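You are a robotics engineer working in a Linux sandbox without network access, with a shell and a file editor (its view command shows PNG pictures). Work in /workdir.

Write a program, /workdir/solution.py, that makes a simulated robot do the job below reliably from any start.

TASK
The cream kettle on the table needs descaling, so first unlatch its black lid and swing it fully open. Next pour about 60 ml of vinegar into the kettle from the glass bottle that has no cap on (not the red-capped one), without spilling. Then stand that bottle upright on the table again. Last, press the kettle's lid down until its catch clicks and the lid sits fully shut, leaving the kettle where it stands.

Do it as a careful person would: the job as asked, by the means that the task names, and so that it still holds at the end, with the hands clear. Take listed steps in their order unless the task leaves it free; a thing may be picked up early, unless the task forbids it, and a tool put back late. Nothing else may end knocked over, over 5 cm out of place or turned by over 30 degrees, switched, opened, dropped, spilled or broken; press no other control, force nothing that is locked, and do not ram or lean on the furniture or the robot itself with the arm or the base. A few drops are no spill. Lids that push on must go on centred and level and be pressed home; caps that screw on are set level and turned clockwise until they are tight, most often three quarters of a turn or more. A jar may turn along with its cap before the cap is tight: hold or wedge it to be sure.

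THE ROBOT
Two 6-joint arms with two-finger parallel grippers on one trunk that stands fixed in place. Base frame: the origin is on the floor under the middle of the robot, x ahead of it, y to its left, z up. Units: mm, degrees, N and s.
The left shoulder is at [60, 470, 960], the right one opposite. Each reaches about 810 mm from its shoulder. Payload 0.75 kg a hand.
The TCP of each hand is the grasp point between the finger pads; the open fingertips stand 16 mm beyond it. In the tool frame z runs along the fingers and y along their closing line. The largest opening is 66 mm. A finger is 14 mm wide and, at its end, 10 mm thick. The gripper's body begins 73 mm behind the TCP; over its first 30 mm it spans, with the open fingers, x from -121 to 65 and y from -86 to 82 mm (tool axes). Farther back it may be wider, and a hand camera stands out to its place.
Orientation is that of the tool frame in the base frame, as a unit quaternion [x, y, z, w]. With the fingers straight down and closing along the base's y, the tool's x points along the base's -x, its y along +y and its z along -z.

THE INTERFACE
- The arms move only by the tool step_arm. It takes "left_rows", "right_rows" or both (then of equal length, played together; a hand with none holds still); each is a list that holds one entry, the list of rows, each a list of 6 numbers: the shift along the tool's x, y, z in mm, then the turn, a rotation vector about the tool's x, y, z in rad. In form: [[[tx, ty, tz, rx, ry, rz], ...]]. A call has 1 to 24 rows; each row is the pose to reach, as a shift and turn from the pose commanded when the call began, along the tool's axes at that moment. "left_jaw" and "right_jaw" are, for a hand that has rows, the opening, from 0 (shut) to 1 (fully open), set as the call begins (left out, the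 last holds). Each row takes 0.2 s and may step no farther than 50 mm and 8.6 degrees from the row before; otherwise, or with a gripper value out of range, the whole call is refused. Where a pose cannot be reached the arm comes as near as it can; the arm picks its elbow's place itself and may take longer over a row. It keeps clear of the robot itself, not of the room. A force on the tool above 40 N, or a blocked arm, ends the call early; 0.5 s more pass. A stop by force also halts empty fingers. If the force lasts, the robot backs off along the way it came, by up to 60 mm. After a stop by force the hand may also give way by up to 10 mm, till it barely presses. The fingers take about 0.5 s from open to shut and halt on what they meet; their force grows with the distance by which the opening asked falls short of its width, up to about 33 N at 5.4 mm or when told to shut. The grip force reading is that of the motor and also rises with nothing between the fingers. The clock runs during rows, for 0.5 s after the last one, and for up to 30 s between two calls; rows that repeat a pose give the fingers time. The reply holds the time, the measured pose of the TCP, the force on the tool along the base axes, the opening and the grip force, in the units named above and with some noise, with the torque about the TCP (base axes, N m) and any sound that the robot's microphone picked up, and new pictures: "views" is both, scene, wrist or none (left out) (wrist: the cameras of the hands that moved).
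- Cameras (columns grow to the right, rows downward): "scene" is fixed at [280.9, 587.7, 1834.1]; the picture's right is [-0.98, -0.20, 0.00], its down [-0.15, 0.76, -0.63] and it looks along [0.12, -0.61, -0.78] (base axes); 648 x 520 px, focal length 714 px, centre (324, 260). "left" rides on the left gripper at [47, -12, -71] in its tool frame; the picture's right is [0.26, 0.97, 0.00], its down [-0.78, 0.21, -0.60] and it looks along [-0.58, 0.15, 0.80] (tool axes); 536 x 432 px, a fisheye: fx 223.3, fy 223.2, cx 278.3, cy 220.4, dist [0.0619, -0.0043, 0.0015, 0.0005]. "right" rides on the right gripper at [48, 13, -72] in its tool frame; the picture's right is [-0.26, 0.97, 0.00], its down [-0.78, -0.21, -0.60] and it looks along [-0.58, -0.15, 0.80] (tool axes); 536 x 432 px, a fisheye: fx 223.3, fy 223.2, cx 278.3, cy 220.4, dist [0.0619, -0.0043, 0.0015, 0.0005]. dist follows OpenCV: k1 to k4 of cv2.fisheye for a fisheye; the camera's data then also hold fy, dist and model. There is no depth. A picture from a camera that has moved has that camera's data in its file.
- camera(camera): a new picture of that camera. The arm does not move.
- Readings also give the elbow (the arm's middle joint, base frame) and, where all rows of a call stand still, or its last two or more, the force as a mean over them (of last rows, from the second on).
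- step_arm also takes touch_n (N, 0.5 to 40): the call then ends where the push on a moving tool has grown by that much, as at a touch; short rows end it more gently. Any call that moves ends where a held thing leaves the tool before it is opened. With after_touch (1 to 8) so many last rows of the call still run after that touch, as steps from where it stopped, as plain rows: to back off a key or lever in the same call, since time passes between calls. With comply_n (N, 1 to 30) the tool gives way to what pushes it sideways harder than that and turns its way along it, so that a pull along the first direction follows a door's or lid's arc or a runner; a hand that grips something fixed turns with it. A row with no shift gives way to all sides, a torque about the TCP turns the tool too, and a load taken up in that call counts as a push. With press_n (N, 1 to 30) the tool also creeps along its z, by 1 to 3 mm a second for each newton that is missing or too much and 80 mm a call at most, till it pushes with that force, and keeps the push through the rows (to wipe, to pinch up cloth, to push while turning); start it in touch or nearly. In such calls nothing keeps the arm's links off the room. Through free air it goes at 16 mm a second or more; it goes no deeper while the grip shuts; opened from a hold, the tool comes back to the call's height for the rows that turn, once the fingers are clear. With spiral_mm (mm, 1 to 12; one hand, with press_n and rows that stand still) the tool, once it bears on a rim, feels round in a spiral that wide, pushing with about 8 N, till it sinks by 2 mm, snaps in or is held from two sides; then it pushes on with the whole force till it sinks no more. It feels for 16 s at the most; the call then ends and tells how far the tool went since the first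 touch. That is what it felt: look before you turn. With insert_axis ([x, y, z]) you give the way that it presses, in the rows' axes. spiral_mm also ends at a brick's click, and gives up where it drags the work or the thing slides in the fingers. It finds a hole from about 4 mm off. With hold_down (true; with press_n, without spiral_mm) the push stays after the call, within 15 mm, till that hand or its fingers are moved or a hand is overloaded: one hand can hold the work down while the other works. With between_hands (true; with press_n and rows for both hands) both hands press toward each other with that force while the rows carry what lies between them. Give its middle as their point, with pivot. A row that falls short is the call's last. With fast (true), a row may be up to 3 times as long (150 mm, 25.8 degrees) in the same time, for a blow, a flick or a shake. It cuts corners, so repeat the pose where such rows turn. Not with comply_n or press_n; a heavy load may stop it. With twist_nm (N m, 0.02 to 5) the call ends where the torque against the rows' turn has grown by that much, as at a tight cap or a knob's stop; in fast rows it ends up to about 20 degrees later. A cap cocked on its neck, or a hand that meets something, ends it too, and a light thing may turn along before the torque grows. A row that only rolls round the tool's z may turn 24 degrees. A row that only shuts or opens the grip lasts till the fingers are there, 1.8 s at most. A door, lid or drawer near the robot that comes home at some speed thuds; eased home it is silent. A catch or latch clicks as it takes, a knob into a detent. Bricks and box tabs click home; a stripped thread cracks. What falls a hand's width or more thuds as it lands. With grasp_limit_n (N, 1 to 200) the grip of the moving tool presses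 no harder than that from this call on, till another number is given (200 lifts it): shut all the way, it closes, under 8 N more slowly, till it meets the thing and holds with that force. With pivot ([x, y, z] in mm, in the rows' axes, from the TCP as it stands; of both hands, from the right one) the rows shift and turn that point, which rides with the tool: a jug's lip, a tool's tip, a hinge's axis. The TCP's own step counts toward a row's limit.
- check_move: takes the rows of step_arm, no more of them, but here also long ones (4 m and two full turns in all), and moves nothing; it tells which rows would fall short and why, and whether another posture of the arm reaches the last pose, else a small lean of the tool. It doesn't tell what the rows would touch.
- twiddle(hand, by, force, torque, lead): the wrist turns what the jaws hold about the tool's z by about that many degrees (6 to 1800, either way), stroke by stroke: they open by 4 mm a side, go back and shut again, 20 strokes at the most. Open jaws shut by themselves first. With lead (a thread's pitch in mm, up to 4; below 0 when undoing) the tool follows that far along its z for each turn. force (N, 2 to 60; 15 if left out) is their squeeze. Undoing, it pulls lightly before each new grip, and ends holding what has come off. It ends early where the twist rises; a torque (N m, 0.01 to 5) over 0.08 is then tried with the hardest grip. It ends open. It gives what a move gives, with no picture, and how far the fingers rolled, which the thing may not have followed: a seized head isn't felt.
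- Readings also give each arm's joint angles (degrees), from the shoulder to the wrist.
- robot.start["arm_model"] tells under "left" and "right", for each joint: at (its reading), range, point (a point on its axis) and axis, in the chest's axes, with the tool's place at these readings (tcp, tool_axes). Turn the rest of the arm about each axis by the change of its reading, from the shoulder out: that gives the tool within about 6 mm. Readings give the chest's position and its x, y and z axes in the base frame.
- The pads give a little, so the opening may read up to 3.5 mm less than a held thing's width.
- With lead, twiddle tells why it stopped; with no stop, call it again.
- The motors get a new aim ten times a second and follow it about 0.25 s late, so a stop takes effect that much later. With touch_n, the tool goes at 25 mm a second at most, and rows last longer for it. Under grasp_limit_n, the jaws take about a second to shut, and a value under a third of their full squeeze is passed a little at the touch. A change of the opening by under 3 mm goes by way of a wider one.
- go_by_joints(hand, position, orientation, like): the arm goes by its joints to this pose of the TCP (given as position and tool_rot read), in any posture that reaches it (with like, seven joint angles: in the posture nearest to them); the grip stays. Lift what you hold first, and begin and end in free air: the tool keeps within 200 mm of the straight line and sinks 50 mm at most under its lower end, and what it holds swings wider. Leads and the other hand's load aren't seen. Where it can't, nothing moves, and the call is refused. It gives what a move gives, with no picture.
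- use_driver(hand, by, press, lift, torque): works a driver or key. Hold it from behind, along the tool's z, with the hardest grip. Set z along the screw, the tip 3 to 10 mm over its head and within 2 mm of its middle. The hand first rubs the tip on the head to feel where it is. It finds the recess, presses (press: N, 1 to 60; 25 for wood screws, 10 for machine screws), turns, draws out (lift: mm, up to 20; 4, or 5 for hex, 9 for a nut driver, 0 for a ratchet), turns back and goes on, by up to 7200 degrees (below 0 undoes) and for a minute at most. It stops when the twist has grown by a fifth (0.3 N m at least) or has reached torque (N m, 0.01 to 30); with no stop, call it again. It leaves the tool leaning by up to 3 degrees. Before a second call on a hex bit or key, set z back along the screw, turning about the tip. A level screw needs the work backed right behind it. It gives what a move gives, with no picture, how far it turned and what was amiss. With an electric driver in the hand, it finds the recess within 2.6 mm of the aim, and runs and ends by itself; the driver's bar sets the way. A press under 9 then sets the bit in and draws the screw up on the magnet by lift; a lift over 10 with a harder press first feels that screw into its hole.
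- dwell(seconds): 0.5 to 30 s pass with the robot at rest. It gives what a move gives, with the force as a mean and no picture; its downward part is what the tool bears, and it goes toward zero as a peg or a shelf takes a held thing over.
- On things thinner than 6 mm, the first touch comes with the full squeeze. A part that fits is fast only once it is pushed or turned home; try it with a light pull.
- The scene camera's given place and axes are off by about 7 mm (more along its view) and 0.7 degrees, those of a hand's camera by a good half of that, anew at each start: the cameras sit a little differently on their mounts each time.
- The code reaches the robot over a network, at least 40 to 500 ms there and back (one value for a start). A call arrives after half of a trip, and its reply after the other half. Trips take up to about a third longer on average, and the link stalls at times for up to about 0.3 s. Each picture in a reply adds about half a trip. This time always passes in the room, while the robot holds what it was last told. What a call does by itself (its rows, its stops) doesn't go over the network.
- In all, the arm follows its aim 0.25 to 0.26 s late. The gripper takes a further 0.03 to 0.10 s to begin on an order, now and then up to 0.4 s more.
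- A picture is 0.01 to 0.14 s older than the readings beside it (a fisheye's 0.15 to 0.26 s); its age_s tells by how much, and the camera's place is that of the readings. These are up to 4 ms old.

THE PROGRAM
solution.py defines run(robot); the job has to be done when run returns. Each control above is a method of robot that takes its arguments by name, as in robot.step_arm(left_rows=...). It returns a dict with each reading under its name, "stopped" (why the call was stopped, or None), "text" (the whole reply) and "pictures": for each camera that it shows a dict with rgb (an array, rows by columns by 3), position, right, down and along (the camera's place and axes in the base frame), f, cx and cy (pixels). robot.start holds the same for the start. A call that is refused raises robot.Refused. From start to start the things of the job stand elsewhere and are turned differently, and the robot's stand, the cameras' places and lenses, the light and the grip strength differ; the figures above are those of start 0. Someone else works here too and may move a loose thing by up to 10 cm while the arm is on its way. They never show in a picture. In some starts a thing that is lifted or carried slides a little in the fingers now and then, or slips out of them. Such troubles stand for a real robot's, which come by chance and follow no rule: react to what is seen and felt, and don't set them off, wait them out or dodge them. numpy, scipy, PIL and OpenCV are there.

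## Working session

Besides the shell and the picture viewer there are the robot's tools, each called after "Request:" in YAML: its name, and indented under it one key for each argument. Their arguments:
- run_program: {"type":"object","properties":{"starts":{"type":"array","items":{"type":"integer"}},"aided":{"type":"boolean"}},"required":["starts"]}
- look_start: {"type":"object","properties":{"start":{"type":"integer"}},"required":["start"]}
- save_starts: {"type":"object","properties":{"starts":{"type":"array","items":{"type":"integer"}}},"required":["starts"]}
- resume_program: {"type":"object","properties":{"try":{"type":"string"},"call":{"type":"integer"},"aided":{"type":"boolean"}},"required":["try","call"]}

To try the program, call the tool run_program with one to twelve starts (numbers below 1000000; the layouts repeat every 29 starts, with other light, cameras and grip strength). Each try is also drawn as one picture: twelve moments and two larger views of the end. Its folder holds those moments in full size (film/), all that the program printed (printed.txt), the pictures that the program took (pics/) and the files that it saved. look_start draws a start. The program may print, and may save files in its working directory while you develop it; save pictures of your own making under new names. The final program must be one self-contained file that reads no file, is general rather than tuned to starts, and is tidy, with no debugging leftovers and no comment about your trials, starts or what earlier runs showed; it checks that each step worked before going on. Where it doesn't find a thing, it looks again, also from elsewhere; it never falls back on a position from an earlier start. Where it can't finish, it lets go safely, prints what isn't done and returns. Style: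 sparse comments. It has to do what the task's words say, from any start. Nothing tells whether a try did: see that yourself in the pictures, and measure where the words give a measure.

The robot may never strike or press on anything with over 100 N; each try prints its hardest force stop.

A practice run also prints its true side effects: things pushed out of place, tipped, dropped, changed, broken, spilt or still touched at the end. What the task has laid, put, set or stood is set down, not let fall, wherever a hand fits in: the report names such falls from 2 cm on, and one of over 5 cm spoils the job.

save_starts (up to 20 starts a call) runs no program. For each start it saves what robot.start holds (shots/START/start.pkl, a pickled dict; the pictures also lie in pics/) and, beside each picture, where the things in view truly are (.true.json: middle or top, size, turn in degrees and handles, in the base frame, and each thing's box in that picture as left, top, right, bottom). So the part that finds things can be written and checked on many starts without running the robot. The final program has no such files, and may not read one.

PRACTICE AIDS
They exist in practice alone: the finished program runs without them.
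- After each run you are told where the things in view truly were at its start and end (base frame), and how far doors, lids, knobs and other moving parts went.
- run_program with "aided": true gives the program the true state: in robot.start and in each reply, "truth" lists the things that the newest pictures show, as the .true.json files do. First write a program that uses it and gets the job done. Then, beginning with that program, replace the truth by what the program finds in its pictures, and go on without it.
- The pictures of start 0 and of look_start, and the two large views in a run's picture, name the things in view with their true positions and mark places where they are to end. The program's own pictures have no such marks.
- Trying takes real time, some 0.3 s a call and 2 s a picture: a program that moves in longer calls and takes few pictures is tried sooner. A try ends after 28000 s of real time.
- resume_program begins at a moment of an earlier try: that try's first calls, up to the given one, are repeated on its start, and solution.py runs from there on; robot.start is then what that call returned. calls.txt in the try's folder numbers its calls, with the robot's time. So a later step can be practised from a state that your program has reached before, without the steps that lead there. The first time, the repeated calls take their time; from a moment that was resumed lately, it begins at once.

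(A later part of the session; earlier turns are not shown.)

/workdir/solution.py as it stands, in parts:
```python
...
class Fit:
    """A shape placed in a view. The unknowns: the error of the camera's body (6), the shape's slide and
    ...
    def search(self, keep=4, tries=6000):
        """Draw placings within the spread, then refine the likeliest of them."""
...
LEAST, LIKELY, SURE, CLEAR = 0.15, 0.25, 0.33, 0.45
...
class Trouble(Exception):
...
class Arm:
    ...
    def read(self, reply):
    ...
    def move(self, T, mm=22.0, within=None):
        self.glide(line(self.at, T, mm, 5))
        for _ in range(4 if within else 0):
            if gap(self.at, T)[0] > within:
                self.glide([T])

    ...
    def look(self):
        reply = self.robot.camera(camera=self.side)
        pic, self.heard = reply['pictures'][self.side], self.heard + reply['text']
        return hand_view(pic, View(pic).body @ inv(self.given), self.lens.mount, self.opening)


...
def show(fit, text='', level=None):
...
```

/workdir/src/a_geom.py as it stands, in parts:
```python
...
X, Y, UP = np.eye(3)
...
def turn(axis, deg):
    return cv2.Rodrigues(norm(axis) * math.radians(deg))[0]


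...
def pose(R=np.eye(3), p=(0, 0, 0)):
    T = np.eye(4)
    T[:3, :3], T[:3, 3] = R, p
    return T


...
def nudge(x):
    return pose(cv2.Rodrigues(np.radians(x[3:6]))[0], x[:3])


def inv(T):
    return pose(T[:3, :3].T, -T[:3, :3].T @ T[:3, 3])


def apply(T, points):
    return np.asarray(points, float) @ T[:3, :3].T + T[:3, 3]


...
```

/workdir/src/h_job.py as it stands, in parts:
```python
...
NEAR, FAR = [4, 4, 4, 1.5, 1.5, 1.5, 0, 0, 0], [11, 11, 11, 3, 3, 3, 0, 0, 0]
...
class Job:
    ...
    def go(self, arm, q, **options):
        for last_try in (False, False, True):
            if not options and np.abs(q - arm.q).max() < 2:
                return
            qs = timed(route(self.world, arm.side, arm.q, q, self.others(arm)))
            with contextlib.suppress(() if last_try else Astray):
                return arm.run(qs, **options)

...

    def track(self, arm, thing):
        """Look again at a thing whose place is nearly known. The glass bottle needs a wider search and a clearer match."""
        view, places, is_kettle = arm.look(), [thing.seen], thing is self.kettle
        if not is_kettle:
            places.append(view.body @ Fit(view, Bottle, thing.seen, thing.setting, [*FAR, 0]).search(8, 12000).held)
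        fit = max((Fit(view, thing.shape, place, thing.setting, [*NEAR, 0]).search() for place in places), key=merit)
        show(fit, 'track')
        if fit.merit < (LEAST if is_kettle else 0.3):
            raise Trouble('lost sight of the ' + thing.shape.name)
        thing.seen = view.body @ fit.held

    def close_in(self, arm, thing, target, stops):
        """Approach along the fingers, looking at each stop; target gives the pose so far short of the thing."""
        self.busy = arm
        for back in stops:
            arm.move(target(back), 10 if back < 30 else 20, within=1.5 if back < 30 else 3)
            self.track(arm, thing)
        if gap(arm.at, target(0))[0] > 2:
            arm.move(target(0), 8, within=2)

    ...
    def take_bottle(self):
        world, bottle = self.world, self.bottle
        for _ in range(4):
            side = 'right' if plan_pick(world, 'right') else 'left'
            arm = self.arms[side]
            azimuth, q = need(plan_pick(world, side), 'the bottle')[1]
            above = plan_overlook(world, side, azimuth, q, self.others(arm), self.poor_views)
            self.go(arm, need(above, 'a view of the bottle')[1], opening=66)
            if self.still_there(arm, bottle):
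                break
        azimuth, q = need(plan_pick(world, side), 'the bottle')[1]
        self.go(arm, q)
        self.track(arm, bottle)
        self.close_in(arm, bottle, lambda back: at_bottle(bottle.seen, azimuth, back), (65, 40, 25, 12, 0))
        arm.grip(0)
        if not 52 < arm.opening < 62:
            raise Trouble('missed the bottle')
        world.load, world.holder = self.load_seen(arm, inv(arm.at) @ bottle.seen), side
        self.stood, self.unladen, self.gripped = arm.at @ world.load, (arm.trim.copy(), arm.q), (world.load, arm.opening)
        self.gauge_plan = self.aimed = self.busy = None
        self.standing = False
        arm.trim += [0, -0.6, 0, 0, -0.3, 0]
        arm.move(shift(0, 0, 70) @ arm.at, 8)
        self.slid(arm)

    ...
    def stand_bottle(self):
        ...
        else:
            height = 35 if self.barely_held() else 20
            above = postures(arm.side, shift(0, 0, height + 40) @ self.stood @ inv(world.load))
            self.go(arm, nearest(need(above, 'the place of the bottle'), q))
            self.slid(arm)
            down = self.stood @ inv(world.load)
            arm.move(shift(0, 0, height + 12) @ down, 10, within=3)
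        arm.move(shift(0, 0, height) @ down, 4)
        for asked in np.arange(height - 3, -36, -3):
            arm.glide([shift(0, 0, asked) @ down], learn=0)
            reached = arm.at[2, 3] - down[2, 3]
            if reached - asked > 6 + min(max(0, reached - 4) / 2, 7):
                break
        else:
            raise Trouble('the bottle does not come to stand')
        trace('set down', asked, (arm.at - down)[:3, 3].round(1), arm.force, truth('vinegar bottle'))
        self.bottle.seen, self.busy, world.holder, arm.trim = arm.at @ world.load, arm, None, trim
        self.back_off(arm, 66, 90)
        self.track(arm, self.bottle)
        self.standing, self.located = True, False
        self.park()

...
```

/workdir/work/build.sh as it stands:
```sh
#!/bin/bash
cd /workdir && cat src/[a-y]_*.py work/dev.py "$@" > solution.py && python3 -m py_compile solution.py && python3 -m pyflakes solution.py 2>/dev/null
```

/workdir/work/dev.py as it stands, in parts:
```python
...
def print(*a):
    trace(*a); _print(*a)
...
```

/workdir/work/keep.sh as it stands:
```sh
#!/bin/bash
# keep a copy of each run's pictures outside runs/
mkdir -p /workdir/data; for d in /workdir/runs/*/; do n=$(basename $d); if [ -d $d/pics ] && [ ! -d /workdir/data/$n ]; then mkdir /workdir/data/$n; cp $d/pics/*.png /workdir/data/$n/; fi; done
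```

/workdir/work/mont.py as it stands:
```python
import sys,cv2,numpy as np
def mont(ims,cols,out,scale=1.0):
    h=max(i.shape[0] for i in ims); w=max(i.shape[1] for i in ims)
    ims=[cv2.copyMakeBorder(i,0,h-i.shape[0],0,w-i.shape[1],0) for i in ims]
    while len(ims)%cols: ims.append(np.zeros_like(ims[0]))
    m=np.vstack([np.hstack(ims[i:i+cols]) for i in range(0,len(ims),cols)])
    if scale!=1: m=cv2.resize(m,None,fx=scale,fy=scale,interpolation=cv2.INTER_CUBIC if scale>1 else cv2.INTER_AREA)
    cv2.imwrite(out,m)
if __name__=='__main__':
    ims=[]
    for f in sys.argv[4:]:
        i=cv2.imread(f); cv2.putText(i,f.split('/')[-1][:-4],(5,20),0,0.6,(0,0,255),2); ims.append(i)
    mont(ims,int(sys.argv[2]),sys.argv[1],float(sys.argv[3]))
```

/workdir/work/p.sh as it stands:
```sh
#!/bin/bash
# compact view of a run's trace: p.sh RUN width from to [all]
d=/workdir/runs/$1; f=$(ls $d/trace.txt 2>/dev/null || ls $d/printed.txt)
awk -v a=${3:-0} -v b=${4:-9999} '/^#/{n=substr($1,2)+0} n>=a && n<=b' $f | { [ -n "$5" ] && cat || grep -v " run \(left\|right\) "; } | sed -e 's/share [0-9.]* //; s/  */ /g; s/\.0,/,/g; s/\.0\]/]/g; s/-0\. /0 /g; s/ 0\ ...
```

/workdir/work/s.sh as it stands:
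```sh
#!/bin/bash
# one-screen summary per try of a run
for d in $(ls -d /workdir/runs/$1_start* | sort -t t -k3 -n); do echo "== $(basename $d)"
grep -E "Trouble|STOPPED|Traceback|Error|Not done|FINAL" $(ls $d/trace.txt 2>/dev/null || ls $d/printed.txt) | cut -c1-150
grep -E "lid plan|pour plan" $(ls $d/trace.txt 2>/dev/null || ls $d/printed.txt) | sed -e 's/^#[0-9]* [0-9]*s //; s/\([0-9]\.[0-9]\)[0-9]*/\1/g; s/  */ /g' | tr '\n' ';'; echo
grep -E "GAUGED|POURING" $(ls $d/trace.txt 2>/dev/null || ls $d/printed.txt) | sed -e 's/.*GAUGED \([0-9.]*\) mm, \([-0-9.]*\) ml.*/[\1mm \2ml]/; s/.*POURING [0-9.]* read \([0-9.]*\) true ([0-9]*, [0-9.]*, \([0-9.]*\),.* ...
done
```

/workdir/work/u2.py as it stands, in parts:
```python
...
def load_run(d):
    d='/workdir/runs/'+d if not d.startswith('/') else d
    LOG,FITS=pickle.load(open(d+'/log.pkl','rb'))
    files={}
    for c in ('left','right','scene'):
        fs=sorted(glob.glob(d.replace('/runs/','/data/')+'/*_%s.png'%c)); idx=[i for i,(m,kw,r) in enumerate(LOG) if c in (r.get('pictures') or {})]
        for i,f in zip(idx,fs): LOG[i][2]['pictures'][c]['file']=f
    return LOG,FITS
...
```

```bash
cd /workdir/work; cat > t_seq.py <<'E'
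from u2 import *
for run in sorted(os.listdir('/workdir/runs')):
    if run<'021' or not os.path.exists('/workdir/runs/'+run+'/log.pkl'): continue
    LOG,FITS=pickle.load(open('/workdir/runs/'+run+'/log.pkl','rb')); out=[]; last=None
    for F in FITS:
        if F['shape']!='Bottle' or F['tag'] not in('sight','wide','track','load'): 
            continue
        x=F['x']; T=F['start']@pose(turn(UP,x[8])); T[:2,3]+=x[6:8]
        held=inv(F['body']@nudge(x))@T; W=F['body']@held; p=apply(W,[0,0,75])
        if F['tag'] in('sight','wide'): out.append('\n   S%.2f'%F['merit'])
        elif F['tag']=='track':
            d=p-last; out.append('[%.0f/%.0f %.2f]'%(np.hypot(*d[:2]),d[2],F['merit']))
        elif out and out[-1][-1]==']': d=p-last; out.append('L(%.0f/%.0f %.2f)'%(np.hypot(*d[:2]),d[2],F['merit']))
        last=p
    print(run,' '.join(out).replace('\n   ',' ',1))
E
python3 t_seq.py
```

```text
021_start12  S0.59 [9/4 0.54] [3/-2 0.64] [1/-1 0.56] [0/-2 0.46] L(1/-3 0.48) [7/-52 0.63]
021_start13  S0.57 [32/1 0.59] [3/0 0.58] [2/-1 0.57] [2/1 0.37] L(0/-5 0.49) [2/-58 0.65]
021_start14  S0.58 [14/-5 0.62] [1/2 0.62] [1/0 0.62] [1/-0 0.49] L(1/2 0.50) [7/-62 0.66] 
   S0.54 [11/-4 0.62] [0/1 0.65] [1/0 0.62] [1/2 0.48] L(2/-3 0.51) [7/-53 0.65]
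021_start8  S0.54 [15/1 0.66] [2/-0 0.67] [1/-2 0.60] [1/-2 0.54] L(0/-0 0.55) [4/-55 0.67] 
   S0.53 [15/2 0.67] [1/-0 0.66] [1/-1 0.62] [1/-2 0.54] L(1/-2 0.53) [4/-52 0.56]
022_start13  S0.57 [32/1 0.58] [3/0 0.59] [2/-1 0.56] [2/-3 0.47] L(0/2 0.37) [7/-49 0.40]
023_start14  S0.58 [12/-7 0.55] [1/2 0.62] [1/1 0.55] [1/-1 0.43] L(1/-1 0.45) [6/-62 0.61]
023_start15  S0.56 [7/-1 0.52] [1/2 0.64] [1/-0 0.64] [0/-1 0.49] L(0/0 0.52) [9/-63 0.65]
023_start16  S0.56 [26/1 0.58] [1/-2 0.64] [2/-1 0.64] [2/-1 0.51] L(0/-1 0.49) [4/-50 0.66]
023_start17  S0.59 [6/2 0.59] [0/-1 0.59] [3/-3 0.62] [1/-3 0.46] L(0/-1 0.40) [7/-50 0.62]
023_start18  S0.59 [3/-5 0.52] [2/-1 0.43] [1/-1 0.40] [1/-1 0.44] L(2/-0 0.37) [3/-61 0.50] 
   S0.54 [12/-11 0.52] [1/-1 0.46] [1/-1 0.43] [2/-1 0.42] L(1/-2 0.42) [4/-64 0.49]
023_start19  S0.51 [31/-2 0.59] [3/2 0.60] [3/-2 0.57] [1/-1 0.38] L(1/-2 0.42) [4/-57 0.61]
024_start16  S0.56 [26/1 0.58] [1/-1 0.64] [1/-1 0.62] [2/-2 0.50] L(1/-0 0.52) [4/-51 0.64]
024_start20  S0.61 [15/-2 0.62] [1/1 0.63] [0/0 0.58] [1/-2 0.46] L(1/-0 0.51) [4/-62 0.65]
024_start21  S0.53 [22/3 0.51] [2/-0 0.53] [3/1 0.51] [1/-1 0.38] L(1/-2 0.44) [9/-55 0.53]
024_start22  S0.54 [31/11 0.57] [2/-1 0.53] [2/0 0.53] [2/-2 0.56] L(0/-1 0.55) [7/-57 0.57]
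024_start23  S0.59 [8/2 0.61] [1/-1 0.57] [2/-1 0.47] [1/-2 0.47] L(1/1 0.42) [3/-58 0.60]
024_start24  S0.47 [28/5 0.51] [2/-1 0.58] [2/-2 0.51] [1/0 0.36] L(1/-1 0.41) [12/-65 0.61]
024_start25  S0.57 [37/-2 0.52] [8/4 0.59] [4/2 0.58] [3/-1 0.46] L(1/-1 0.46) [7/-60 0.55] 
   S0.59 [37/-3 0.53] [7/4 0.57] [3/1 0.58] [6/-1 0.51] L(1/-1 0.46) [10/-59 0.57]
024_start26  S0.54 [10/4 0.47] [3/-0 0.62] [1/-1 0.57] [1/-3 0.45] L(1/-2 0.52) [12/-72 0.64]
024_start27  S0.60 [37/-3 0.30] [5/-1 0.36] [7/4 0.43] [13/10 0.59] L(0/-1 0.54) 
   S0.20 
   S0.21 
   S0.38 [17/12 0.14] 
   S0.38 [15/14 0.12] 
   S0.37 [19/6 0.11] 
   S0.19 
   S0.21
024_start28  S0.58 [8/-6 0.52] [1/-0 0.51] [1/-2 0.44] [1/-1 0.43] L(1/-1 0.43) [4/-57 0.51]
025_start10  S0.64 [3/6 0.61] [0/-0 0.59] [1/-0 0.60] [1/-2 0.61] [0/0 0.57] [1/-1 0.61] L(1/-0 0.59) [7/-57 0.62]
025_start15  S0.54 [6/0 0.65] [1/2 0.66] [1/-1 0.63] [0/0 0.62] [1/-1 0.59] [1/-0 0.49] L(1/1 0.48) [7/-63 0.65]
025_start23  S0.61 [8/2 0.62] [1/-1 0.58] [1/-0 0.55] [2/-1 0.46] [1/-1 0.41] [0/-0 0.45] L(1/2 0.43) [8/-59 0.64] 
   S0.60 [8/1 0.62] [1/-1 0.58] [1/-1 0.55] [1/-0 0.50] [1/-2 0.44] [0/-0 0.43] L(0/1 0.45) [6/-59 0.61] 
   S0.58 [8/1 0.62] [1/-0 0.59] [1/-0 0.50] [1/-1 0.50] [1/-1 0.43] [1/-2 0.42] L(1/1 0.43) [5/-62 0.60] 
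   S0.56 [8/1 0.61] [1/-1 0.57] [1/-1 0.53] [1/-0 0.46] [1/-3 0.41] [0/-1 0.46] L(1/0 0.44) [6/-53 0.59]
025_start24  S0.47 [28/6 0.54] [2/-1 0.58] [1/-1 0.55] [0/-1 0.48] [1/-2 0.44] [1/0 0.40] L(0/-0 0.42) [9/-61 0.58]
025_start25  S0.58 [38/-1 0.55] [7/4 0.57] [3/1 0.56] [1/0 0.60] [1/-1 0.53] [1/-2 0.44] L(1/1 0.48) [13/-60 0.62]
025_start26  S0.54 [11/5 0.62] [1/-1 0.60] [0/-3 0.56] [0/-0 0.56] [1/-2 0.51] [0/-1 0.44] L(0/-2 0.49) [5/-51 0.61]
025_start27  S0.62 [46/7 0.51] [6/3 0.58] [3/1 0.59] [1/-0 0.60] [2/-1 0.60] [1/0 0.55] L(1/-1 0.55) [18/-65 0.64]
028_start39  S0.61 [3/0 0.60] [1/-0 0.60] [1/-0 0.61] [0/-1 0.59] [1/-0 0.58] [0/-0 0.57] L(1/0 0.57) [2/-78 0.55] 
   S0.63 [6/-1 0.65] [1/0 0.63] [1/0 0.62] [1/-0 0.62] [1/-1 0.50] [0/-1 0.53] L(1/-1 0.52) [6/-60 0.61]
028_start44  S0.53 [7/1 0.67] [1/0 0.64] [0/0 0.63] [0/-2 0.58] [1/-1 0.57] [0/-1 0.49] L(1/-0 0.50) [8/-61 0.66]
028_start52  S0.57 [6/2 0.57] [1/-1 0.60] [2/-1 0.54] [1/-1 0.47] [0/-1 0.44] [0/-1 0.43] L(0/0 0.35) [4/-61 0.60]
028_start56  S0.53 [46/3 0.59] [5/3 0.55] [3/1 0.56] [2/0 0.55] [2/-1 0.53] [1/3 0.41] L(2/-6 0.50) [12/-57 0.59]
029_start30  S0.46 
   S0.53 [14/3 0.64] [1/-1 0.58] [0/-1 0.58] [1/-2 0.47] [1/-3 0.52] [1/-2 0.51] L(0/-0 0.54) [2/-54 0.54]
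029_start31  S0.34 
   S0.54 
   S0.52 [4/-2 0.53] [0/0 0.52] [1/-5 0.56] [0/-1 0.50] [2/4 0.49] [2/-1 0.50] L(1/-1 0.53) [1/-59 0.37] 
   S0.54 [5/2 0.51] [1/1 0.49] [3/-6 0.52] [1/0 0.51] [1/1 0.52] [0/2 0.51] L(1/-2 0.47) [4/-59 0.49]
029_start33  S0.51 
   S0.49 [33/0 0.55] [2/1 0.59] [3/0 0.56] [1/-0 0.49] [1/-1 0.44] [1/-1 0.46] L(1/0 0.44) [11/-57 0.60]
029_start34  S0.41 
   S0.41 
   S0.57 [30/-3 0.62] [3/1 0.55] [2/-4 0.51] [3/-1 0.45] [12/37 0.40] [4/-10 0.38] L(3/6 0.37) [25/-65 0.50] 
   S0.56 [31/-1 0.60] [5/2 0.58] [3/-3 0.53] [3/-3 0.46] [13/39 0.43] [7/-13 0.41] L(6/9 0.39)
```

```bash
cd /workdir; python3 - <<'E'
p='src/h_job.py'; s=open(p).read()
old=s[s.index("    def track(self, arm, thing):"):s.index("    def close_in(")]
new='''    def track(self, arm, thing, far=False):
        """Look again at a thing whose place is nearly known; far is for a first look after a long move."""
        view, places = arm.look(), [thing.seen]
        if far:
            places.append(view.body @ Fit(view, thing.shape, thing.seen, thing.setting, [*FAR, 0]).search(8, 12000).held)
        fit = max((Fit(view, thing.shape, place, thing.setting, [*NEAR, 0]).search() for place in places), key=merit)
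        show(fit, 'track')
        if fit.merit < (LEAST if thing is self.kettle else 0.3):
            raise Trouble('lost sight of the ' + thing.shape.name)
        thing.seen = view.body @ fit.held

'''
s=s.replace(old,new)
s=s.replace("""        self.go(arm, q)
        self.track(arm, bottle)
""","""        self.go(arm, q)
        self.track(arm, bottle, far=True)
""")
s=s.replace("""        self.track(arm, self.bottle)
        self.standing""","""        self.track(arm, self.bottle, far=True)
        self.standing""")
s=s.replace("np.arange(height - 3, -36, -3)","np.arange(height - 3, -70, -3)")
open(p,'w').write(s)
E
work/build.sh; diff <(cat work/src_022/h_job.py) src/h_job.py | head -5; grep -c FAKE solution.py
```

```text
6,7c6,7
< ML_PER_DEGREE, FIRST_TILT, LAST_TILT = 15.8, 83.7, 93.0
< NEAR = np.array([4, 4, 4, 1.5, 1.5, 1.5, 0, 0, 0])
---
> ML_PER_DEGREE, FIRST_TILT, LAST_TILT = 15.8, 82.8, 93.0
0
```

Request:
run_program:
  starts: [121,116,119,122,123,124,125,127]
  aided: true

```text
start 121: the program ran to its end; ended at 760 s after 245 calls; force stops 0; side effects: none; picture: runs/030_start121/film.png
truly, at the start (base frame, mm): kettle lid middle [383.0, 123.0, 1019.0], turned to -0.0 degrees (shut 0.0, open 82.0); vinegar bottle middle [352.0, -111.0, 911.0], turned -8.0 degrees; kettle middle [367.0, 100.0, 918.0], turned -123.0 degrees; work table top [630.0, 250.0, 820.0], turned -90.0 degrees; lid middle [350.0, -250.0, 828.0], turned -90.0 degrees
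truly, at the end (base frame, mm): kettle lid middle [382.0, 123.0, 1019.0], turned to -0.0 degrees (shut 0.0, open 82.0); vinegar bottle middle [353.0, -110.0, 911.0], turned -8.0 degrees; kettle middle [367.0, 100.0, 918.0], turned -123.0 degrees; work table top [630.0, 250.0, 820.0], turned -90.0 degrees; lid middle [350.0, -250.0, 828.0], turned -90.0 degrees
truly, parts that move: kettle lid turns from 0 (shut) to 82 (open) degrees: -0 at the start, -0 to 82 on the way, -0 at the end; right table drawer slides from 0 (shut) to 320 (open) mm: 0 at the start, 0 to 0 on the way, 0 at the end; kettle switch turns from 0 (shut) to 14 (open) degrees: -0 at the start, -0 to -0 on the way, 0 at the end
Done; poured about 57 ml.

start 116: the program ran to its end; ended at 613 s after 205 calls; force stops 0; side effects: none; picture: runs/030_start116/film.png
truly, at the start (base frame, mm): kettle lid middle [502.0, 96.0, 1019.0], turned to -0.0 degrees (shut 0.0, open 82.0); vinegar bottle middle [555.0, -186.0, 911.0], turned -105.0 degrees; kettle middle [505.0, 68.0, 918.0], turned -82.0 degrees; work table top [830.0, 150.0, 820.0], turned -90.0 degrees; lid middle [550.0, -350.0, 828.0], turned -90.0 degrees
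truly, at the end (base frame, mm): kettle lid middle [500.0, 97.0, 1019.0], turned to -0.0 degrees (shut 0.0, open 82.0); vinegar bottle middle [555.0, -186.0, 911.0], turned -105.0 degrees; kettle middle [504.0, 69.0, 918.0], turned -82.0 degrees; work table top [830.0, 150.0, 820.0], turned -90.0 degrees; lid middle [550.0, -350.0, 828.0], turned -90.0 degrees
truly, parts that move: kettle lid turns from 0 (shut) to 82 (open) degrees: -0 at the start, -0 to 82 on the way, -0 at the end; kettle switch turns from 0 (shut) to 14 (open) degrees: -0 at the start, -0 to -0 on the way, 0 at the end; right table drawer slides from 0 (shut) to 320 (open) mm: 0 at the start, 0 to 0 on the way, 0 at the end; left table drawer slides from 0 (shut) to 320 (open) mm: 0 at the start, 0 to 0 on the way, 0 at the end
Done; poured about 56 ml.

start 119: the program ran to its end; ended at 641 s after 232 calls; force stops 0; side effects: none; picture: runs/030_start119/film.png
truly, at the start (base frame, mm): kettle lid middle [403.0, 156.0, 1019.0], turned to -0.0 degrees (shut 0.0, open 82.0); vinegar bottle middle [476.0, -323.0, 911.0], turned -149.0 degrees; kettle middle [389.0, 180.0, 918.0], turned 120.0 degrees; work table top [680.0, 150.0, 820.0], turned -90.0 degrees; lid middle [400.0, -350.0, 828.0], turned -90.0 degrees; kettle switch middle [461.0, 249.0, 842.0], turned to -0.0 degrees (shut 0.0, open 14.0)
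truly, at the end (base frame, mm): kettle lid middle [401.0, 155.0, 1019.0], turned to -0.0 degrees (shut 0.0, open 82.0); vinegar bottle middle [477.0, -322.0, 911.0], turned -148.0 degrees; kettle middle [388.0, 180.0, 918.0], turned 118.0 degrees; work table top [680.0, 150.0, 820.0], turned -90.0 degrees; lid middle [400.0, -350.0, 828.0], turned -90.0 degrees; kettle switch middle [462.0, 246.0, 842.0], turned to 0.0 degrees (shut 0.0, open 14.0)
truly, parts that move: kettle lid turns from 0 (shut) to 82 (open) degrees: -0 at the start, -0 to 82 on the way, -0 at the end; kettle switch turns from 0 (shut) to 14 (open) degrees: -0 at the start, -0 to -0 on the way, 0 at the end; right table drawer slides from 0 (shut) to 320 (open) mm: 0 at the start, 0 to 0 on the way, 0 at the end; left table drawer slides from 0 (shut) to 320 (open) mm: 0 at the start, 0 to 0 on the way, 0 at the end
Done; poured about 64 ml.

start 122: the program ran to its end; ended at 890 s after 294 calls; force stops 0; side effects: none; picture: runs/030_start122/film.png
truly, at the start (base frame, mm): kettle lid middle [398.0, 114.0, 1019.0], turned to -0.0 degrees (shut 0.0, open 82.0); vinegar bottle middle [276.0, -105.0, 911.0], turned 81.0 degrees; kettle middle [391.0, 86.0, 918.0], turned -102.0 degrees; work table top [630.0, 200.0, 820.0], turned -90.0 degrees; lid middle [350.0, -300.0, 828.0], turned -90.0 degrees
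truly, at the end (base frame, mm): kettle lid middle [398.0, 113.0, 1019.0], turned to -0.0 degrees (shut 0.0, open 82.0); vinegar bottle middle [276.0, -100.0, 911.0], turned 63.0 degrees; kettle middle [392.0, 86.0, 918.0], turned -102.0 degrees; work table top [630.0, 200.0, 820.0], turned -90.0 degrees; lid middle [350.0, -300.0, 828.0], turned -90.0 degrees
truly, parts that move: kettle lid turns from 0 (shut) to 82 (open) degrees: -0 at the start, -0 to 82 on the way, -0 at the end; kettle switch turns from 0 (shut) to 14 (open) degrees: -0 at the start, -0 to -0 on the way, 0 at the end
Done; poured about 83 ml.

start 123: the program ran to its end; ended at 673 s after 241 calls; force stops 0; side effects: none; picture: runs/030_start123/film.png
truly, at the start (base frame, mm): kettle lid middle [452.0, 47.0, 1019.0], turned to -0.0 degrees (shut 0.0, open 82.0); vinegar bottle middle [487.0, -250.0, 911.0], turned 54.0 degrees; kettle middle [438.0, 22.0, 918.0], turned -119.0 degrees; work table top [680.0, 100.0, 820.0], turned -90.0 degrees; lid middle [400.0, -400.0, 828.0], turned -90.0 degrees
truly, at the end (base frame, mm): kettle lid middle [451.0, 45.0, 1019.0], turned to -0.0 degrees (shut 0.0, open 82.0); vinegar bottle middle [490.0, -249.0, 911.0], turned 53.0 degrees; kettle middle [438.0, 20.0, 918.0], turned -117.0 degrees; work table top [680.0, 100.0, 820.0], turned -90.0 degrees; lid middle [400.0, -400.0, 828.0], turned -90.0 degrees
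truly, parts that move: kettle lid turns from 0 (shut) to 82 (open) degrees: -0 at the start, -0 to 82 on the way, -0 at the end; right table drawer slides from 0 (shut) to 320 (open) mm: 0 at the start, 0 to 0 on the way, 0 at the end; kettle switch turns from 0 (shut) to 14 (open) degrees: -0 at the start, -0 to -0 on the way, 0 at the end
Done; poured about 56 ml.

start 124: the program ran to its end; ended at 1431 s after 479 calls; force stops 0; side effects: none; picture: runs/030_start124/film.png
truly, at the start (base frame, mm): kettle lid middle [425.0, 63.0, 1019.0], turned to -0.0 degrees (shut 0.0, open 82.0); vinegar bottle middle [469.0, -165.0, 911.0], turned 117.0 degrees; kettle middle [429.0, 35.0, 918.0], turned -82.0 degrees; work table top [680.0, 100.0, 820.0], turned -90.0 degrees; lid middle [400.0, -400.0, 828.0], turned -90.0 degrees
truly, at the end (base frame, mm): kettle lid middle [424.0, 63.0, 1019.0], turned to -0.0 degrees (shut 0.0, open 82.0); vinegar bottle middle [482.0, -162.0, 911.0], turned 113.0 degrees; kettle middle [428.0, 35.0, 918.0], turned -81.0 degrees; work table top [680.0, 100.0, 820.0], turned -90.0 degrees; lid middle [400.0, -400.0, 828.0], turned -90.0 degrees
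truly, parts that move: kettle lid turns from 0 (shut) to 82 (open) degrees: -0 at the start, -0 to 82 on the way, -0 at the end; kettle switch turns from 0 (shut) to 14 (open) degrees: -0 at the start, -0 to -0 on the way, 0 at the end
Done; poured about 62 ml.

start 125: the program ran to its end; ended at 592 s after 212 calls; force stops 0; side effects: none; picture: runs/030_start125/film.png
truly, at the start (base frame, mm): kettle lid middle [370.0, 109.0, 1019.0], turned to -0.0 degrees (shut 0.0, open 82.0); vinegar bottle middle [455.0, -178.0, 911.0], turned -55.0 degrees; kettle middle [375.0, 137.0, 918.0], turned 81.0 degrees; work table top [680.0, 100.0, 820.0], turned -90.0 degrees; lid middle [400.0, -400.0, 828.0], turned -90.0 degrees
truly, at the end (base frame, mm): kettle lid middle [369.0, 109.0, 1019.0], turned to -0.0 degrees (shut 0.0, open 82.0); vinegar bottle middle [460.0, -176.0, 911.0], turned -54.0 degrees; kettle middle [374.0, 137.0, 918.0], turned 81.0 degrees; lid middle [400.0, -400.0, 828.0], turned -90.0 degrees
truly, parts that move: kettle lid turns from 0 (shut) to 82 (open) degrees: -0 at the start, -0 to 82 on the way, -0 at the end; kettle switch turns from 0 (shut) to 14 (open) degrees: -0 at the start, -0 to -0 on the way, 0 at the end; left table drawer slides from 0 (shut) to 320 (open) mm: 0 at the start, 0 to 0 on the way, 0 at the end; right table drawer slides from 0 (shut) to 320 (open) mm: 0 at the start, 0 to 0 on the way, 0 at the end
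Done; poured about 61 ml.

start 127: the program ran to its end; ended at 879 s after 265 calls; force stops 0; side effects: none; picture: runs/030_start127/film.png
truly, at the start (base frame, mm): kettle lid middle [542.0, 34.0, 1019.0], turned to -0.0 degrees (shut 0.0, open 82.0); vinegar bottle middle [579.0, -188.0, 911.0], turned -5.0 degrees; kettle middle [522.0, 53.0, 918.0], turned 137.0 degrees; work table top [780.0, 100.0, 820.0], turned -90.0 degrees; lid middle [500.0, -400.0, 828.0], turned -90.0 degrees
truly, at the end (base frame, mm): kettle lid middle [543.0, 35.0, 1019.0], turned to -0.0 degrees (shut 0.0, open 82.0); vinegar bottle middle [583.0, -185.0, 911.0], turned -17.0 degrees; kettle middle [523.0, 55.0, 918.0], turned 137.0 degrees; work table top [780.0, 100.0, 820.0], turned -90.0 degrees; lid middle [500.0, -400.0, 828.0], turned -90.0 degrees
truly, parts that move: kettle lid turns from 0 (shut) to 82 (open) degrees: -0 at the start, -0 to 82 on the way, -0 at the end; kettle switch turns from 0 (shut) to 14 (open) degrees: -0 at the start, -0 to -0 on the way, 0 at the end; left table drawer slides from 0 (shut) to 320 (open) mm: 0 at the start, 0 to 0 on the way, 0 at the end; right table drawer slides from 0 (shut) to 320 (open) mm: 0 at the start, 0 to 0 on the way, 0 at the end
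Done; poured about 62 ml.
```

```bash
cd /workdir; work/keep.sh; work/s.sh 030
```

```text
== 030_start116
#206 612s FINAL scene level 58.5 (0.71) from 80.7: 50 ml
lid plan 21.4 right (110, 15, 180);pour plan (250, -90, 350) [ 57. 25. 59. 49. 27. -50.] 3.9;lid plan 20.5 right (110, 15, 180);
[81.3mm 0.0ml] 82.73(83.9) [75.7mm 12.7ml] 85.69(86.85) [56.8mm 55.5ml] 
== 030_start119
#233 641s FINAL scene level -1.0 (0.68) from 80.1: 184 ml
lid plan 13.6 left (100, 40, 180);pour plan (170, 90, 240) [ 61. 25. 82. -92. 40. 103.] 12.1;lid plan 13.6 left (100, 40, 180);
[81.3mm 0.0ml] 82.94(84.5) [76.0mm 12.0ml] 85.88(87.5) [58.8mm 51.0ml] 86.44(87.5) [53.0mm 64.2ml] 
== 030_start121
#246 759s FINAL scene level 56.6 (0.69) from 81.2: 56 ml
lid plan 11.6 left (110, 40, 180);pour plan (290, -105, 340) [ 82. 23. 64. -53. 25. 55.] 3.5;lid plan 11.2 left (110, 40, 180);
[79.6mm 0.0ml] 82.96(81.5) [80.6mm -2.3ml] 86.93(85.5) [68.1mm 26.2ml] 89.14(87.5) [54.5mm 57.0ml] 
== 030_start122
#295 889s FINAL scene level 46.0 (0.72) from 80.6: 79 ml
lid plan 9.6 left (90, 20, 180);pour plan (280, -90, 350) [ 65. 16. 73. 63. 29. -65.] 3.1;lid plan 9.2 left (90, 30, 180);
[80.1mm 0.0ml] 83.02(83.5) [78.8mm 3.0ml] 85.21(85.5) [78.9mm 2.9ml] 88.69(89.5) [43.7mm 82.8ml] 
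== 030_start123
#242 673s FINAL scene level 54.8 (0.61) from 81.7: 61 ml
lid plan 10.3 left (90, 25, 180);pour plan (290, -90, 350) [ 60. 11. 80. 60. 25. -62.] 5.2;lid plan 9.8 left (90, 25, 180);
[80.9mm 0.0ml] 83.0(82.5) [81.3mm -0.9ml] 86.87(86.5) [62.3mm 42.4ml] 88.01(87.5) [56.2mm 56.1ml] 
== 030_start124
#480 1430s FINAL scene level 51.9 (0.76) from 80.9: 66 ml
lid plan 15.3 right (90, 20, 180);pour plan (270, -90, 350) [ 55. 8. 86. 77. 44. -83.] 3.9;lid plan 14.9 right (90, 20, 180);
[80.0mm 0.0ml] 83.18(81.5) [80.5mm -1.3ml] 86.92(85.5) [69.7mm 23.3ml] 87.59(87.5) [58.2mm 49.5ml] 88.24(88.5) [52.5mm 62.4ml] 
== 030_start125
#213 591s FINAL scene level 54.3 (0.85) from 80.6: 60 ml
lid plan 16.8 left (120, 70, 180);pour plan (100, -90, 240) [ 70. 14. 99. -63. -24. 57.] 5.8;lid plan 15.6 left (150, 60, 180);
[80.8mm 0.0ml] 83.02(85.5) [72.4mm 19.3ml] 85.57(87.5) [54.1mm 60.7ml] 
== 030_start127
#266 878s FINAL scene level 55.9 (0.55) from 84.1: 64 ml
lid plan 15.9 right (250, 20, 180);pour plan (30, -90, 340) [ 52. 19. 71. 66. 27. -68.] 3.7;lid plan 15.5 right (250, 20, 180);
[81.2mm 0.0ml] 82.8(82.25) [80.6mm 1.3ml] 86.72(85.85) [62.0mm 43.7ml] 87.6(86.85) [58.3mm 52.2ml] 87.99(87.15) [54.1mm 61.7ml] 
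```

```bash
cd /workdir/work; ./p.sh 030_start122 210 85 230 | grep -vE "tilting|swung" 
```

```text
#85 285s FIT aim Kettle merit 0.57 support 80 x [-0.6 0.1 -0.8 0.1 0.2 0 0 0 0 0 ] setting 82.0 lid 82.0 [392, 86, 918] -102.0 0 [279, 111, 1189] 55
#85 285s FIT aim Bottle merit 0.71 support 57 x [-3.6 2.2 -4.3 -0.8 -0.3 0 0 0 0 0 ] setting -1.0 lid 82.0 [392, 86, 918] -102.0 0 [279, 111, 1189] 55
#85 285s AIM tilt 54.7 true (55, 163, 55.5, [279, 111, 1189])
#85 285s aim moves [-5.8 3. 0.4] 0.9
#88 293s FIT load Bottle merit 0.54 support 42 x [ 0.1 0 0 0 0 0 0 0 0 0 ] setting -1.0 lid 82.0 [392, 86, 918] -102.0 0 [286, 114, 1177] 77
#88 293s slid [ 0.5 0 0 0 -0.3 0 ] in all [ 4. 0 3.8 0 4.4 0 ] 55.7
#89 293s FIT aim Kettle merit 0.56 support 80 x [-0.7 0.2 -1. 0.1 0.2 0 0 0 0 0 ] setting 82.0 lid 82.0 [392, 86, 918] -102.0 0 [286, 114, 1176] 77
#89 293s FIT aim Bottle merit 0.66 support 51 x [-2. 0.2 -0.2 -0.7 0 0 0 0 0 0 ] setting -1.0 lid 82.0 [392, 86, 918] -102.0 0 [286, 114, 1176] 77
#89 293s AIM tilt 77.1 true (77, 110, 77.5, [286, 114, 1176])
#89 293s aim moves [-0.7 1. 1.8] 0.7
#96 307s POURING 82.8 read 83.02 true (83, 93, 83.5, [286, 114, 1175])
#99 319s STEP gauge
#102 332s FIT load Bottle merit 0.48 support 37 x [-2.3 -0.1 0.1 0 0.5 0.1 0 0 0 0 ] setting -1.0 lid 82.0 [392, 86, 918] -102.0 0 [390, -155, 1082] 6
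#102 332s slid [11.3 0 1.4 0 -0.7 0 ] in all [ 4. 0 3.8 0 4.4 0 ] 55.7
#104 341s FIT load Bottle merit 0.48 support 36 x [-0.1 0 0 0 0.1 0 0 0 0 0 ] setting -1.0 lid 82.0 [392, 86, 918] -102.0 0 [391, -154, 1083] 5
#104 341s slid [ 1.1 0 0 0 -0.3 0 ] in all [15.2 0 5.3 0 3.7 0 ] 55.7
#108 356s level steps 0.829 0.266 0.0
#108 356s FIT gauge Bottle merit 0.61 support 50 x [ 8.8 15. -31.8 -5.7 0.2 0 0 0 0 0 ] setting 78.8 lid 82.0 [392, 86, 918] -102.0 0 [392, -154, 1089] 5
#108 356s level steps 0.829 0.266 0.0
#108 356s GAUGED 78.8 mm, 3.0 ml after tilt 83.01609041509779
#108 356s STEP stand_bottle
#111 367s FIT load Bottle merit 0.50 support 37 x [-0.3 0 0 0 0.1 0 0 0 0 0 ] setting -1.0 lid 82.0 [392, 86, 918] -102.0 0 [391, -154, 1091] 5
#111 367s slid [ 1.4 0 0 0 -0.4 0 ] in all [15.2 0 5.3 0 3.7 0 ] 55.7
#113 372s FIT load Bottle merit 0.53 support 40 x [0 0 0 0 0 0 0 0 0 0.] setting -1.0 lid 82.0 [392, 86, 918] -102.0 0 [275, -105, 977] 0
#113 372s slid [-1.1 0 0.1 0 0.3 0 ] in all [15.2 0 5.3 0 3.7 0 ] 55.7
#126 389s set down -10 [ 0.8 1.7 -1.2] [ -9.3 -10.3 15.7] {'name': 'vinegar bottle', 'centre': [276, -102, 912], 'size': [58, 58, 183], 'yaw': 72, 'tilt': 0, 'foot_top_z': [820, 1003]}
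#131 396s FIT track Bottle merit 0.60 support 51 x [-0.5 0 0.1 0 0.2 0 0 0 0 0 ] setting 78.8 lid 82.0 [392, 86, 918] -102.0 0 [276, -102, 911] 0
#133 407s STEP locate
#134 407s FIT locate Kettle merit 0.59 support 92 x [ 0.2 3.5 9.9 0.1 0 0 0 -0.2 -0.1 0 ] setting 82.0 lid 82.0 [392, 86, 918] -102.0 0 [276, -102, 911] 0
#134 407s lid edges [0.04 0.82]
#134 407s FIT locate Bottle merit 0.54 support 61 x [-0.3 0.3 2.1 0.1 0 -0.1 -0.4 0.9 0 -1. ] setting 77.9 lid 82.0 [392, 86, 918] -102.0 0 [276, -102, 911] 0
#134 407s STEP take_bottle
#136 436s FIT sight Bottle merit 0.58 support 66 x [ -5.4 7.4 -2.1 -1. -1.5 1.4 -19.1 -7.6 0 0 ] setting 78.8 lid 82.0 [392, 86, 918] -102.0 0 [276, -102, 911] 0
#139 445s FIT track Bottle merit 0.54 support 45 x [-0.1 0 0.2 0 0 0 0 0 0 0 ] setting 78.8 lid 82.0 [392, 86, 918] -102.0 0 [276, -102, 911] 0
#141 449s FIT track Bottle merit 0.48 support 42 x [ 2.5 -0.5 -1.7 0.1 0 -0.2 0 0 0 0 ] setting 78.8 lid 82.0 [392, 86, 918] -102.0 0 [276, -102, 911] 0
#143 452s FIT track Bottle merit 0.50 support 44 x [ 5.1 1. -2.8 0 0.2 -0.4 0 0 0 0 ] setting 78.8 lid 82.0 [392, 86, 918] -102.0 0 [276, -102, 911] 0
#145 454s FIT track Bottle merit 0.45 support 37 x [ 0 1.4 1.6 -0.1 -0.5 0.3 0 0 0 0 ] setting 78.8 lid 82.0 [392, 86, 918] -102.0 0 [276, -102, 911] 0
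#147 457s FIT track Bottle merit 0.49 support 40 x [ 1.5 0.3 0.7 -0.1 -0.8 0.2 0 0 0 0 ] setting 78.8 lid 82.0 [392, 86, 918] -102.0 0 [276, -102, 911] 0
#149 459s FIT track Bottle merit 0.47 support 38 x [-1.3 1.1 0.6 0 -0.1 0 0 0 0 0 ] setting 78.8 lid 82.0 [392, 86, 918] -102.0 0 [276, -102, 911] 0
#151 463s FIT load Bottle merit 0.46 support 36 x [ 0.2 0 0 0 0 0 0 0 0 0 ] setting -1.0 lid 82.0 [392, 86, 918] -102.0 0 [275, -101, 912] 0
#153 467s FIT load Bottle merit 0.49 support 39 x [ 0 -0.1 0 0 0 0 0 0 0 0 ] setting -1.0 lid 82.0 [392, 86, 918] -102.0 0 [270, -100, 974] 1
#153 467s slid [-1.1 0 0 0 -0.1 0 ] in all [0 0 0 0 0 0.] 57.3
#153 467s STEP try_pour
#156 476s FIT sight Kettle merit 0.56 support 80 x [ -2.7 0.9 -3. 1.5 4.1 -2.3 3.7 -11.1 -0.5 0 ] setting 82.0 lid 82.0 [392, 86, 918] -102.0 0 [270, -99, 977] 1
#156 476s lid edges [0.01 0.88]
#159 485s FIT load Bottle merit 0.50 support 39 x [ 0.1 0 0 0 0 0 0 0 0 0 ] setting -1.0 lid 82.0 [392, 86, 918] -102.0 0 [244, 118, 1215] 3
#159 485s slid [-1. 0 1.5 0 0.9 0 ] in all [0 0 0 0 0 0.] 56.8
#160 485s FIT aim Kettle merit 0.56 support 80 x [-0.3 0.3 -1. 0.1 0.1 0 0 0 0 0 ] setting 82.0 lid 82.0 [392, 86, 918] -102.0 0 [244, 118, 1215] 3
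#160 485s FIT aim Bottle merit 0.70 support 56 x [-17.7 12. -6.7 -2.2 -2.9 0 0 0 0 0 ] setting -1.0 lid 82.0 [392, 86, 918] -102.0 0 [244, 118, 1215] 3
#160 485s AIM tilt 2.7 true (3, 186, 2.5, [244, 118, 1215])
#160 485s aim moves [-23.6 10.1 -5.6] 3.6
#164 495s FIT load Bottle merit 0.56 support 45 x [ 0.4 0 0 0 -0.1 -0.1 0 0 0 0 ] setting -1.0 lid 82.0 [392, 86, 918] -102.0 0 [278, 115, 1192] 55
#164 495s slid [-1.2 0 1.1 0 1.1 0 ] in all [0 0 0 0 0 0.] 56.8
#165 495s FIT aim Kettle merit 0.56 support 80 x [-0.4 0.1 -1.1 0 0.1 0 0 0 0 0 ] setting 82.0 lid 82.0 [392, 86, 918] -102.0 0 [278, 115, 1192] 55
#165 495s FIT aim Bottle merit 0.72 support 57 x [-4.6 0.8 -2.2 -0.5 -0.6 0 0 0 0 0 ] setting -1.0 lid 82.0 [392, 86, 918] -102.0 0 [278, 115, 1192] 55
#165 495s AIM tilt 54.9 true (55, 160, 55.5, [278, 115, 1192])
#165 495s aim moves [-5.1 0.3 2.9] 0.8
#168 503s FIT load Bottle merit 0.54 support 42 x [ 0.3 0 0 0 -0.1 0 0 0 0 0 ] setting -1.0 lid 82.0 [392, 86, 918] -102.0 0 [286, 115, 1176] 77
#168 503s slid [-0.3 0 1.3 0 0.8 0 ] in all [0 0 0 0 0 0.] 56.8
#169 503s FIT aim Kettle merit 0.56 support 80 x [-0.8 0.5 -0.9 0 0.1 0 0 0 0 0 ] setting 82.0 lid 82.0 [392, 86, 918] -102.0 0 [286, 115, 1175] 77
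#169 503s FIT aim Bottle merit 0.67 support 52 x [-2.2 0.7 -1. -0.3 0.1 0 0 0 0 0 ] setting -1.0 lid 82.0 [392, 86, 918] -102.0 0 [286, 115, 1175] 77
#169 503s AIM tilt 77.1 true (77, 106, 77.5, [286, 115, 1175])
#169 503s aim moves [-1.6 0.6 1.8] 0.3
#178 520s POURING 84.86 read 85.21 true (85, 82, 85.5, [285, 116, 1175])
#181 532s STEP gauge
#184 544s FIT load Bottle merit 0.49 support 38 x [-0.1 0 -0.1 0 0.1 0 0 0 0 0 ] setting -1.0 lid 81.8 [392, 86, 918] -102.0 0 [388, -153, 1094] 5
#184 544s slid [ 2.6 0 1.1 0 0.3 0 ] in all [0 0 0 0 0 0.] 56.8
#188 560s level steps 0.681 0.272 0.0
#188 560s FIT gauge Bottle merit 0.47 support 37 x [ 8.5 20.5 -1.5 0.8 -0.6 0 0 0 0 0 ] setting 78.9 lid 81.8 [392, 86, 918] -102.0 0 [388, -154, 1090] 5
#188 560s level steps 0.681 0.272 0.0
#188 560s GAUGED 78.9 mm, 2.9 ml after tilt 85.21317342910085
#188 560s STEP try_pour
#192 576s FIT sight Kettle merit 0.57 support 82 x [-1.8 0.2 -0.6 1.4 4.2 -2. 0.8 -3.5 -0.4 0 ] setting 82.0 lid 81.8 [392, 86, 918] -102.0 0 [388, -154, 1089] 5
#192 576s lid edges [0.01 0.87]
#198 593s FIT load Bottle merit 0.56 support 45 x [ 0.2 0 0 0 0 0 0 0 0 0 ] setting -1.0 lid 81.8 [392, 86, 918] -102.0 0 [272, 117, 1192] 54
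#198 593s slid [-0.9 0 2.3 0 2.9 0 ] in all [0 0 0 0 0 0.] 56.2
#199 593s FIT aim Kettle merit 0.56 support 80 x [-0.7 0.1 -0.5 0 0.1 0 0 0 0 0 ] setting 82.0 lid 81.8 [392, 86, 918] -102.0 0 [272, 117, 1192] 54
#199 593s FIT aim Bottle merit 0.73 support 57 x [ 2.9 0 2.1 0.2 0.1 0 0 0 0 0 ] setting -1.0 lid 81.8 [392, 86, 918] -102.0 0 [272, 117, 1192] 54
#199 593s AIM tilt 54.2 true (54, 164, 54.5, [272, 117, 1192])
#199 593s aim moves [ 3.5 0.6 -1. ] 0.2
#202 601s FIT load Bottle merit 0.54 support 43 x [ 0.1 0 0 0 0 0 0 0 0 0 ] setting -1.0 lid 81.8 [392, 86, 918] -102.0 0 [284, 113, 1178] 77
#202 601s slid [ 1. 0 0.1 0 -0.3 0 ] in all [-0.9 0 2.3 0 2.9 0 ] 56.2
#203 601s FIT aim Kettle merit 0.56 support 80 x [-0.7 0.2 -0.4 0 0.1 0 0 0 0 0 ] setting 82.0 lid 81.8 [392, 86, 918] -102.0 0 [284, 113, 1177] 77
#203 601s FIT aim Bottle merit 0.69 support 54 x [-0.1 2.3 1.6 -0.9 0.3 0 0 0 0 0 ] setting -1.0 lid 81.8 [392, 86, 918] -102.0 0 [284, 113, 1177] 77
#203 601s AIM tilt 76.8 true (77, 108, 77.5, [284, 113, 1177])
#203 601s aim moves [1.4 3.3 0.7] 0.9
#209 616s POURING 88.86 read 88.69 true (89, 73, 89.5, [285, 114, 1173])
#212 628s STEP gauge
#215 640s FIT load Bottle merit 0.46 support 35 x [-2.8 0 0.1 0 0.5 0.1 0 0 0 0 ] setting -1.0 lid 81.8 [392, 86, 918] -102.0 0 [392, -155, 1092] 5
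#215 640s slid [ 7.2 0 1.7 0 0.2 0 ] in all [-0.9 0 2.3 0 2.9 0 ] 55.7
#217 649s FIT load Bottle merit 0.47 support 36 x [ 0.5 0 0 0 -0.1 0 0 0 0 0 ] setting -1.0 lid 81.8 [392, 86, 918] -102.0 0 [391, -155, 1088] 5
#217 649s slid [-2.4 0 0 0 0.5 0 ] in all [6.3 0 4. 0 3. 0 ] 55.7
#221 666s level steps 0.969 0.069 0.0
#221 666s FIT gauge Bottle merit 0.68 support 54 x [ 10.5 13.1 -29.7 -4.8 0.7 0 0 0 0 0 ] setting 43.5 lid 81.8 [392, 86, 918] -102.0 0 [391, -154, 1089] 5
#221 666s level steps 0.969 0.069 0.0
#221 666s doubted 43.49537309436273
#222 666s FIT load Bottle merit 0.47 support 36 x [ 0.3 0 0.1 0 -0.2 0 0 0 0 0 ] setting -1.0 lid 81.8 [392, 86, 918] -102.0 0 [391, -154, 1089] 5
#222 666s slid [-1.7 0 -0.1 0 0.4 0 ] in all [6.3 0 4. 0 3. 0 ] 55.7
#223 666s level steps 0.963 0.07 0.0
#223 666s FIT gauge Bottle merit 0.66 support 52 x [ 10.6 12.7 -30.1 -4.5 0.8 0 0 0 0 0 ] setting 43.7 lid 81.8 [392, 86, 918] -102.0 0 [391, -154, 1089] 5
#223 666s level steps 0.963 0.07 0.0
#223 666s GAUGED 43.7 mm, 82.8 ml after tilt 88.68957049543273
#223 666s STEP stand_bottle
#226 690s FIT load Bottle merit 0.47 support 37 x [ 1. 0 -0.1 0 -0.1 -0.1 0 0 0 0 ] setting -1.0 lid 81.8 [392, 86, 918] -102.0 0 [391, -154, 1089] 5
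#226 690s slid [-2.9 0 0.1 0 0.5 0 ] in all [6.3 0 4. 0 3. 0 ] 55.7
#228 695s FIT load Bottle merit 0.48 support 36 x [-1.1 -0.1 0.1 0 0.2 0.1 0 0 0 0 ] setting -1.0 lid 81.8 [392, 86, 918] -102.0 0 [277, -100, 966] 1
#228 695s slid [ 9.4 0 1.5 0 1.6 0 ] in all [6.3 0 4. 0 3. 0 ] 55.7
```

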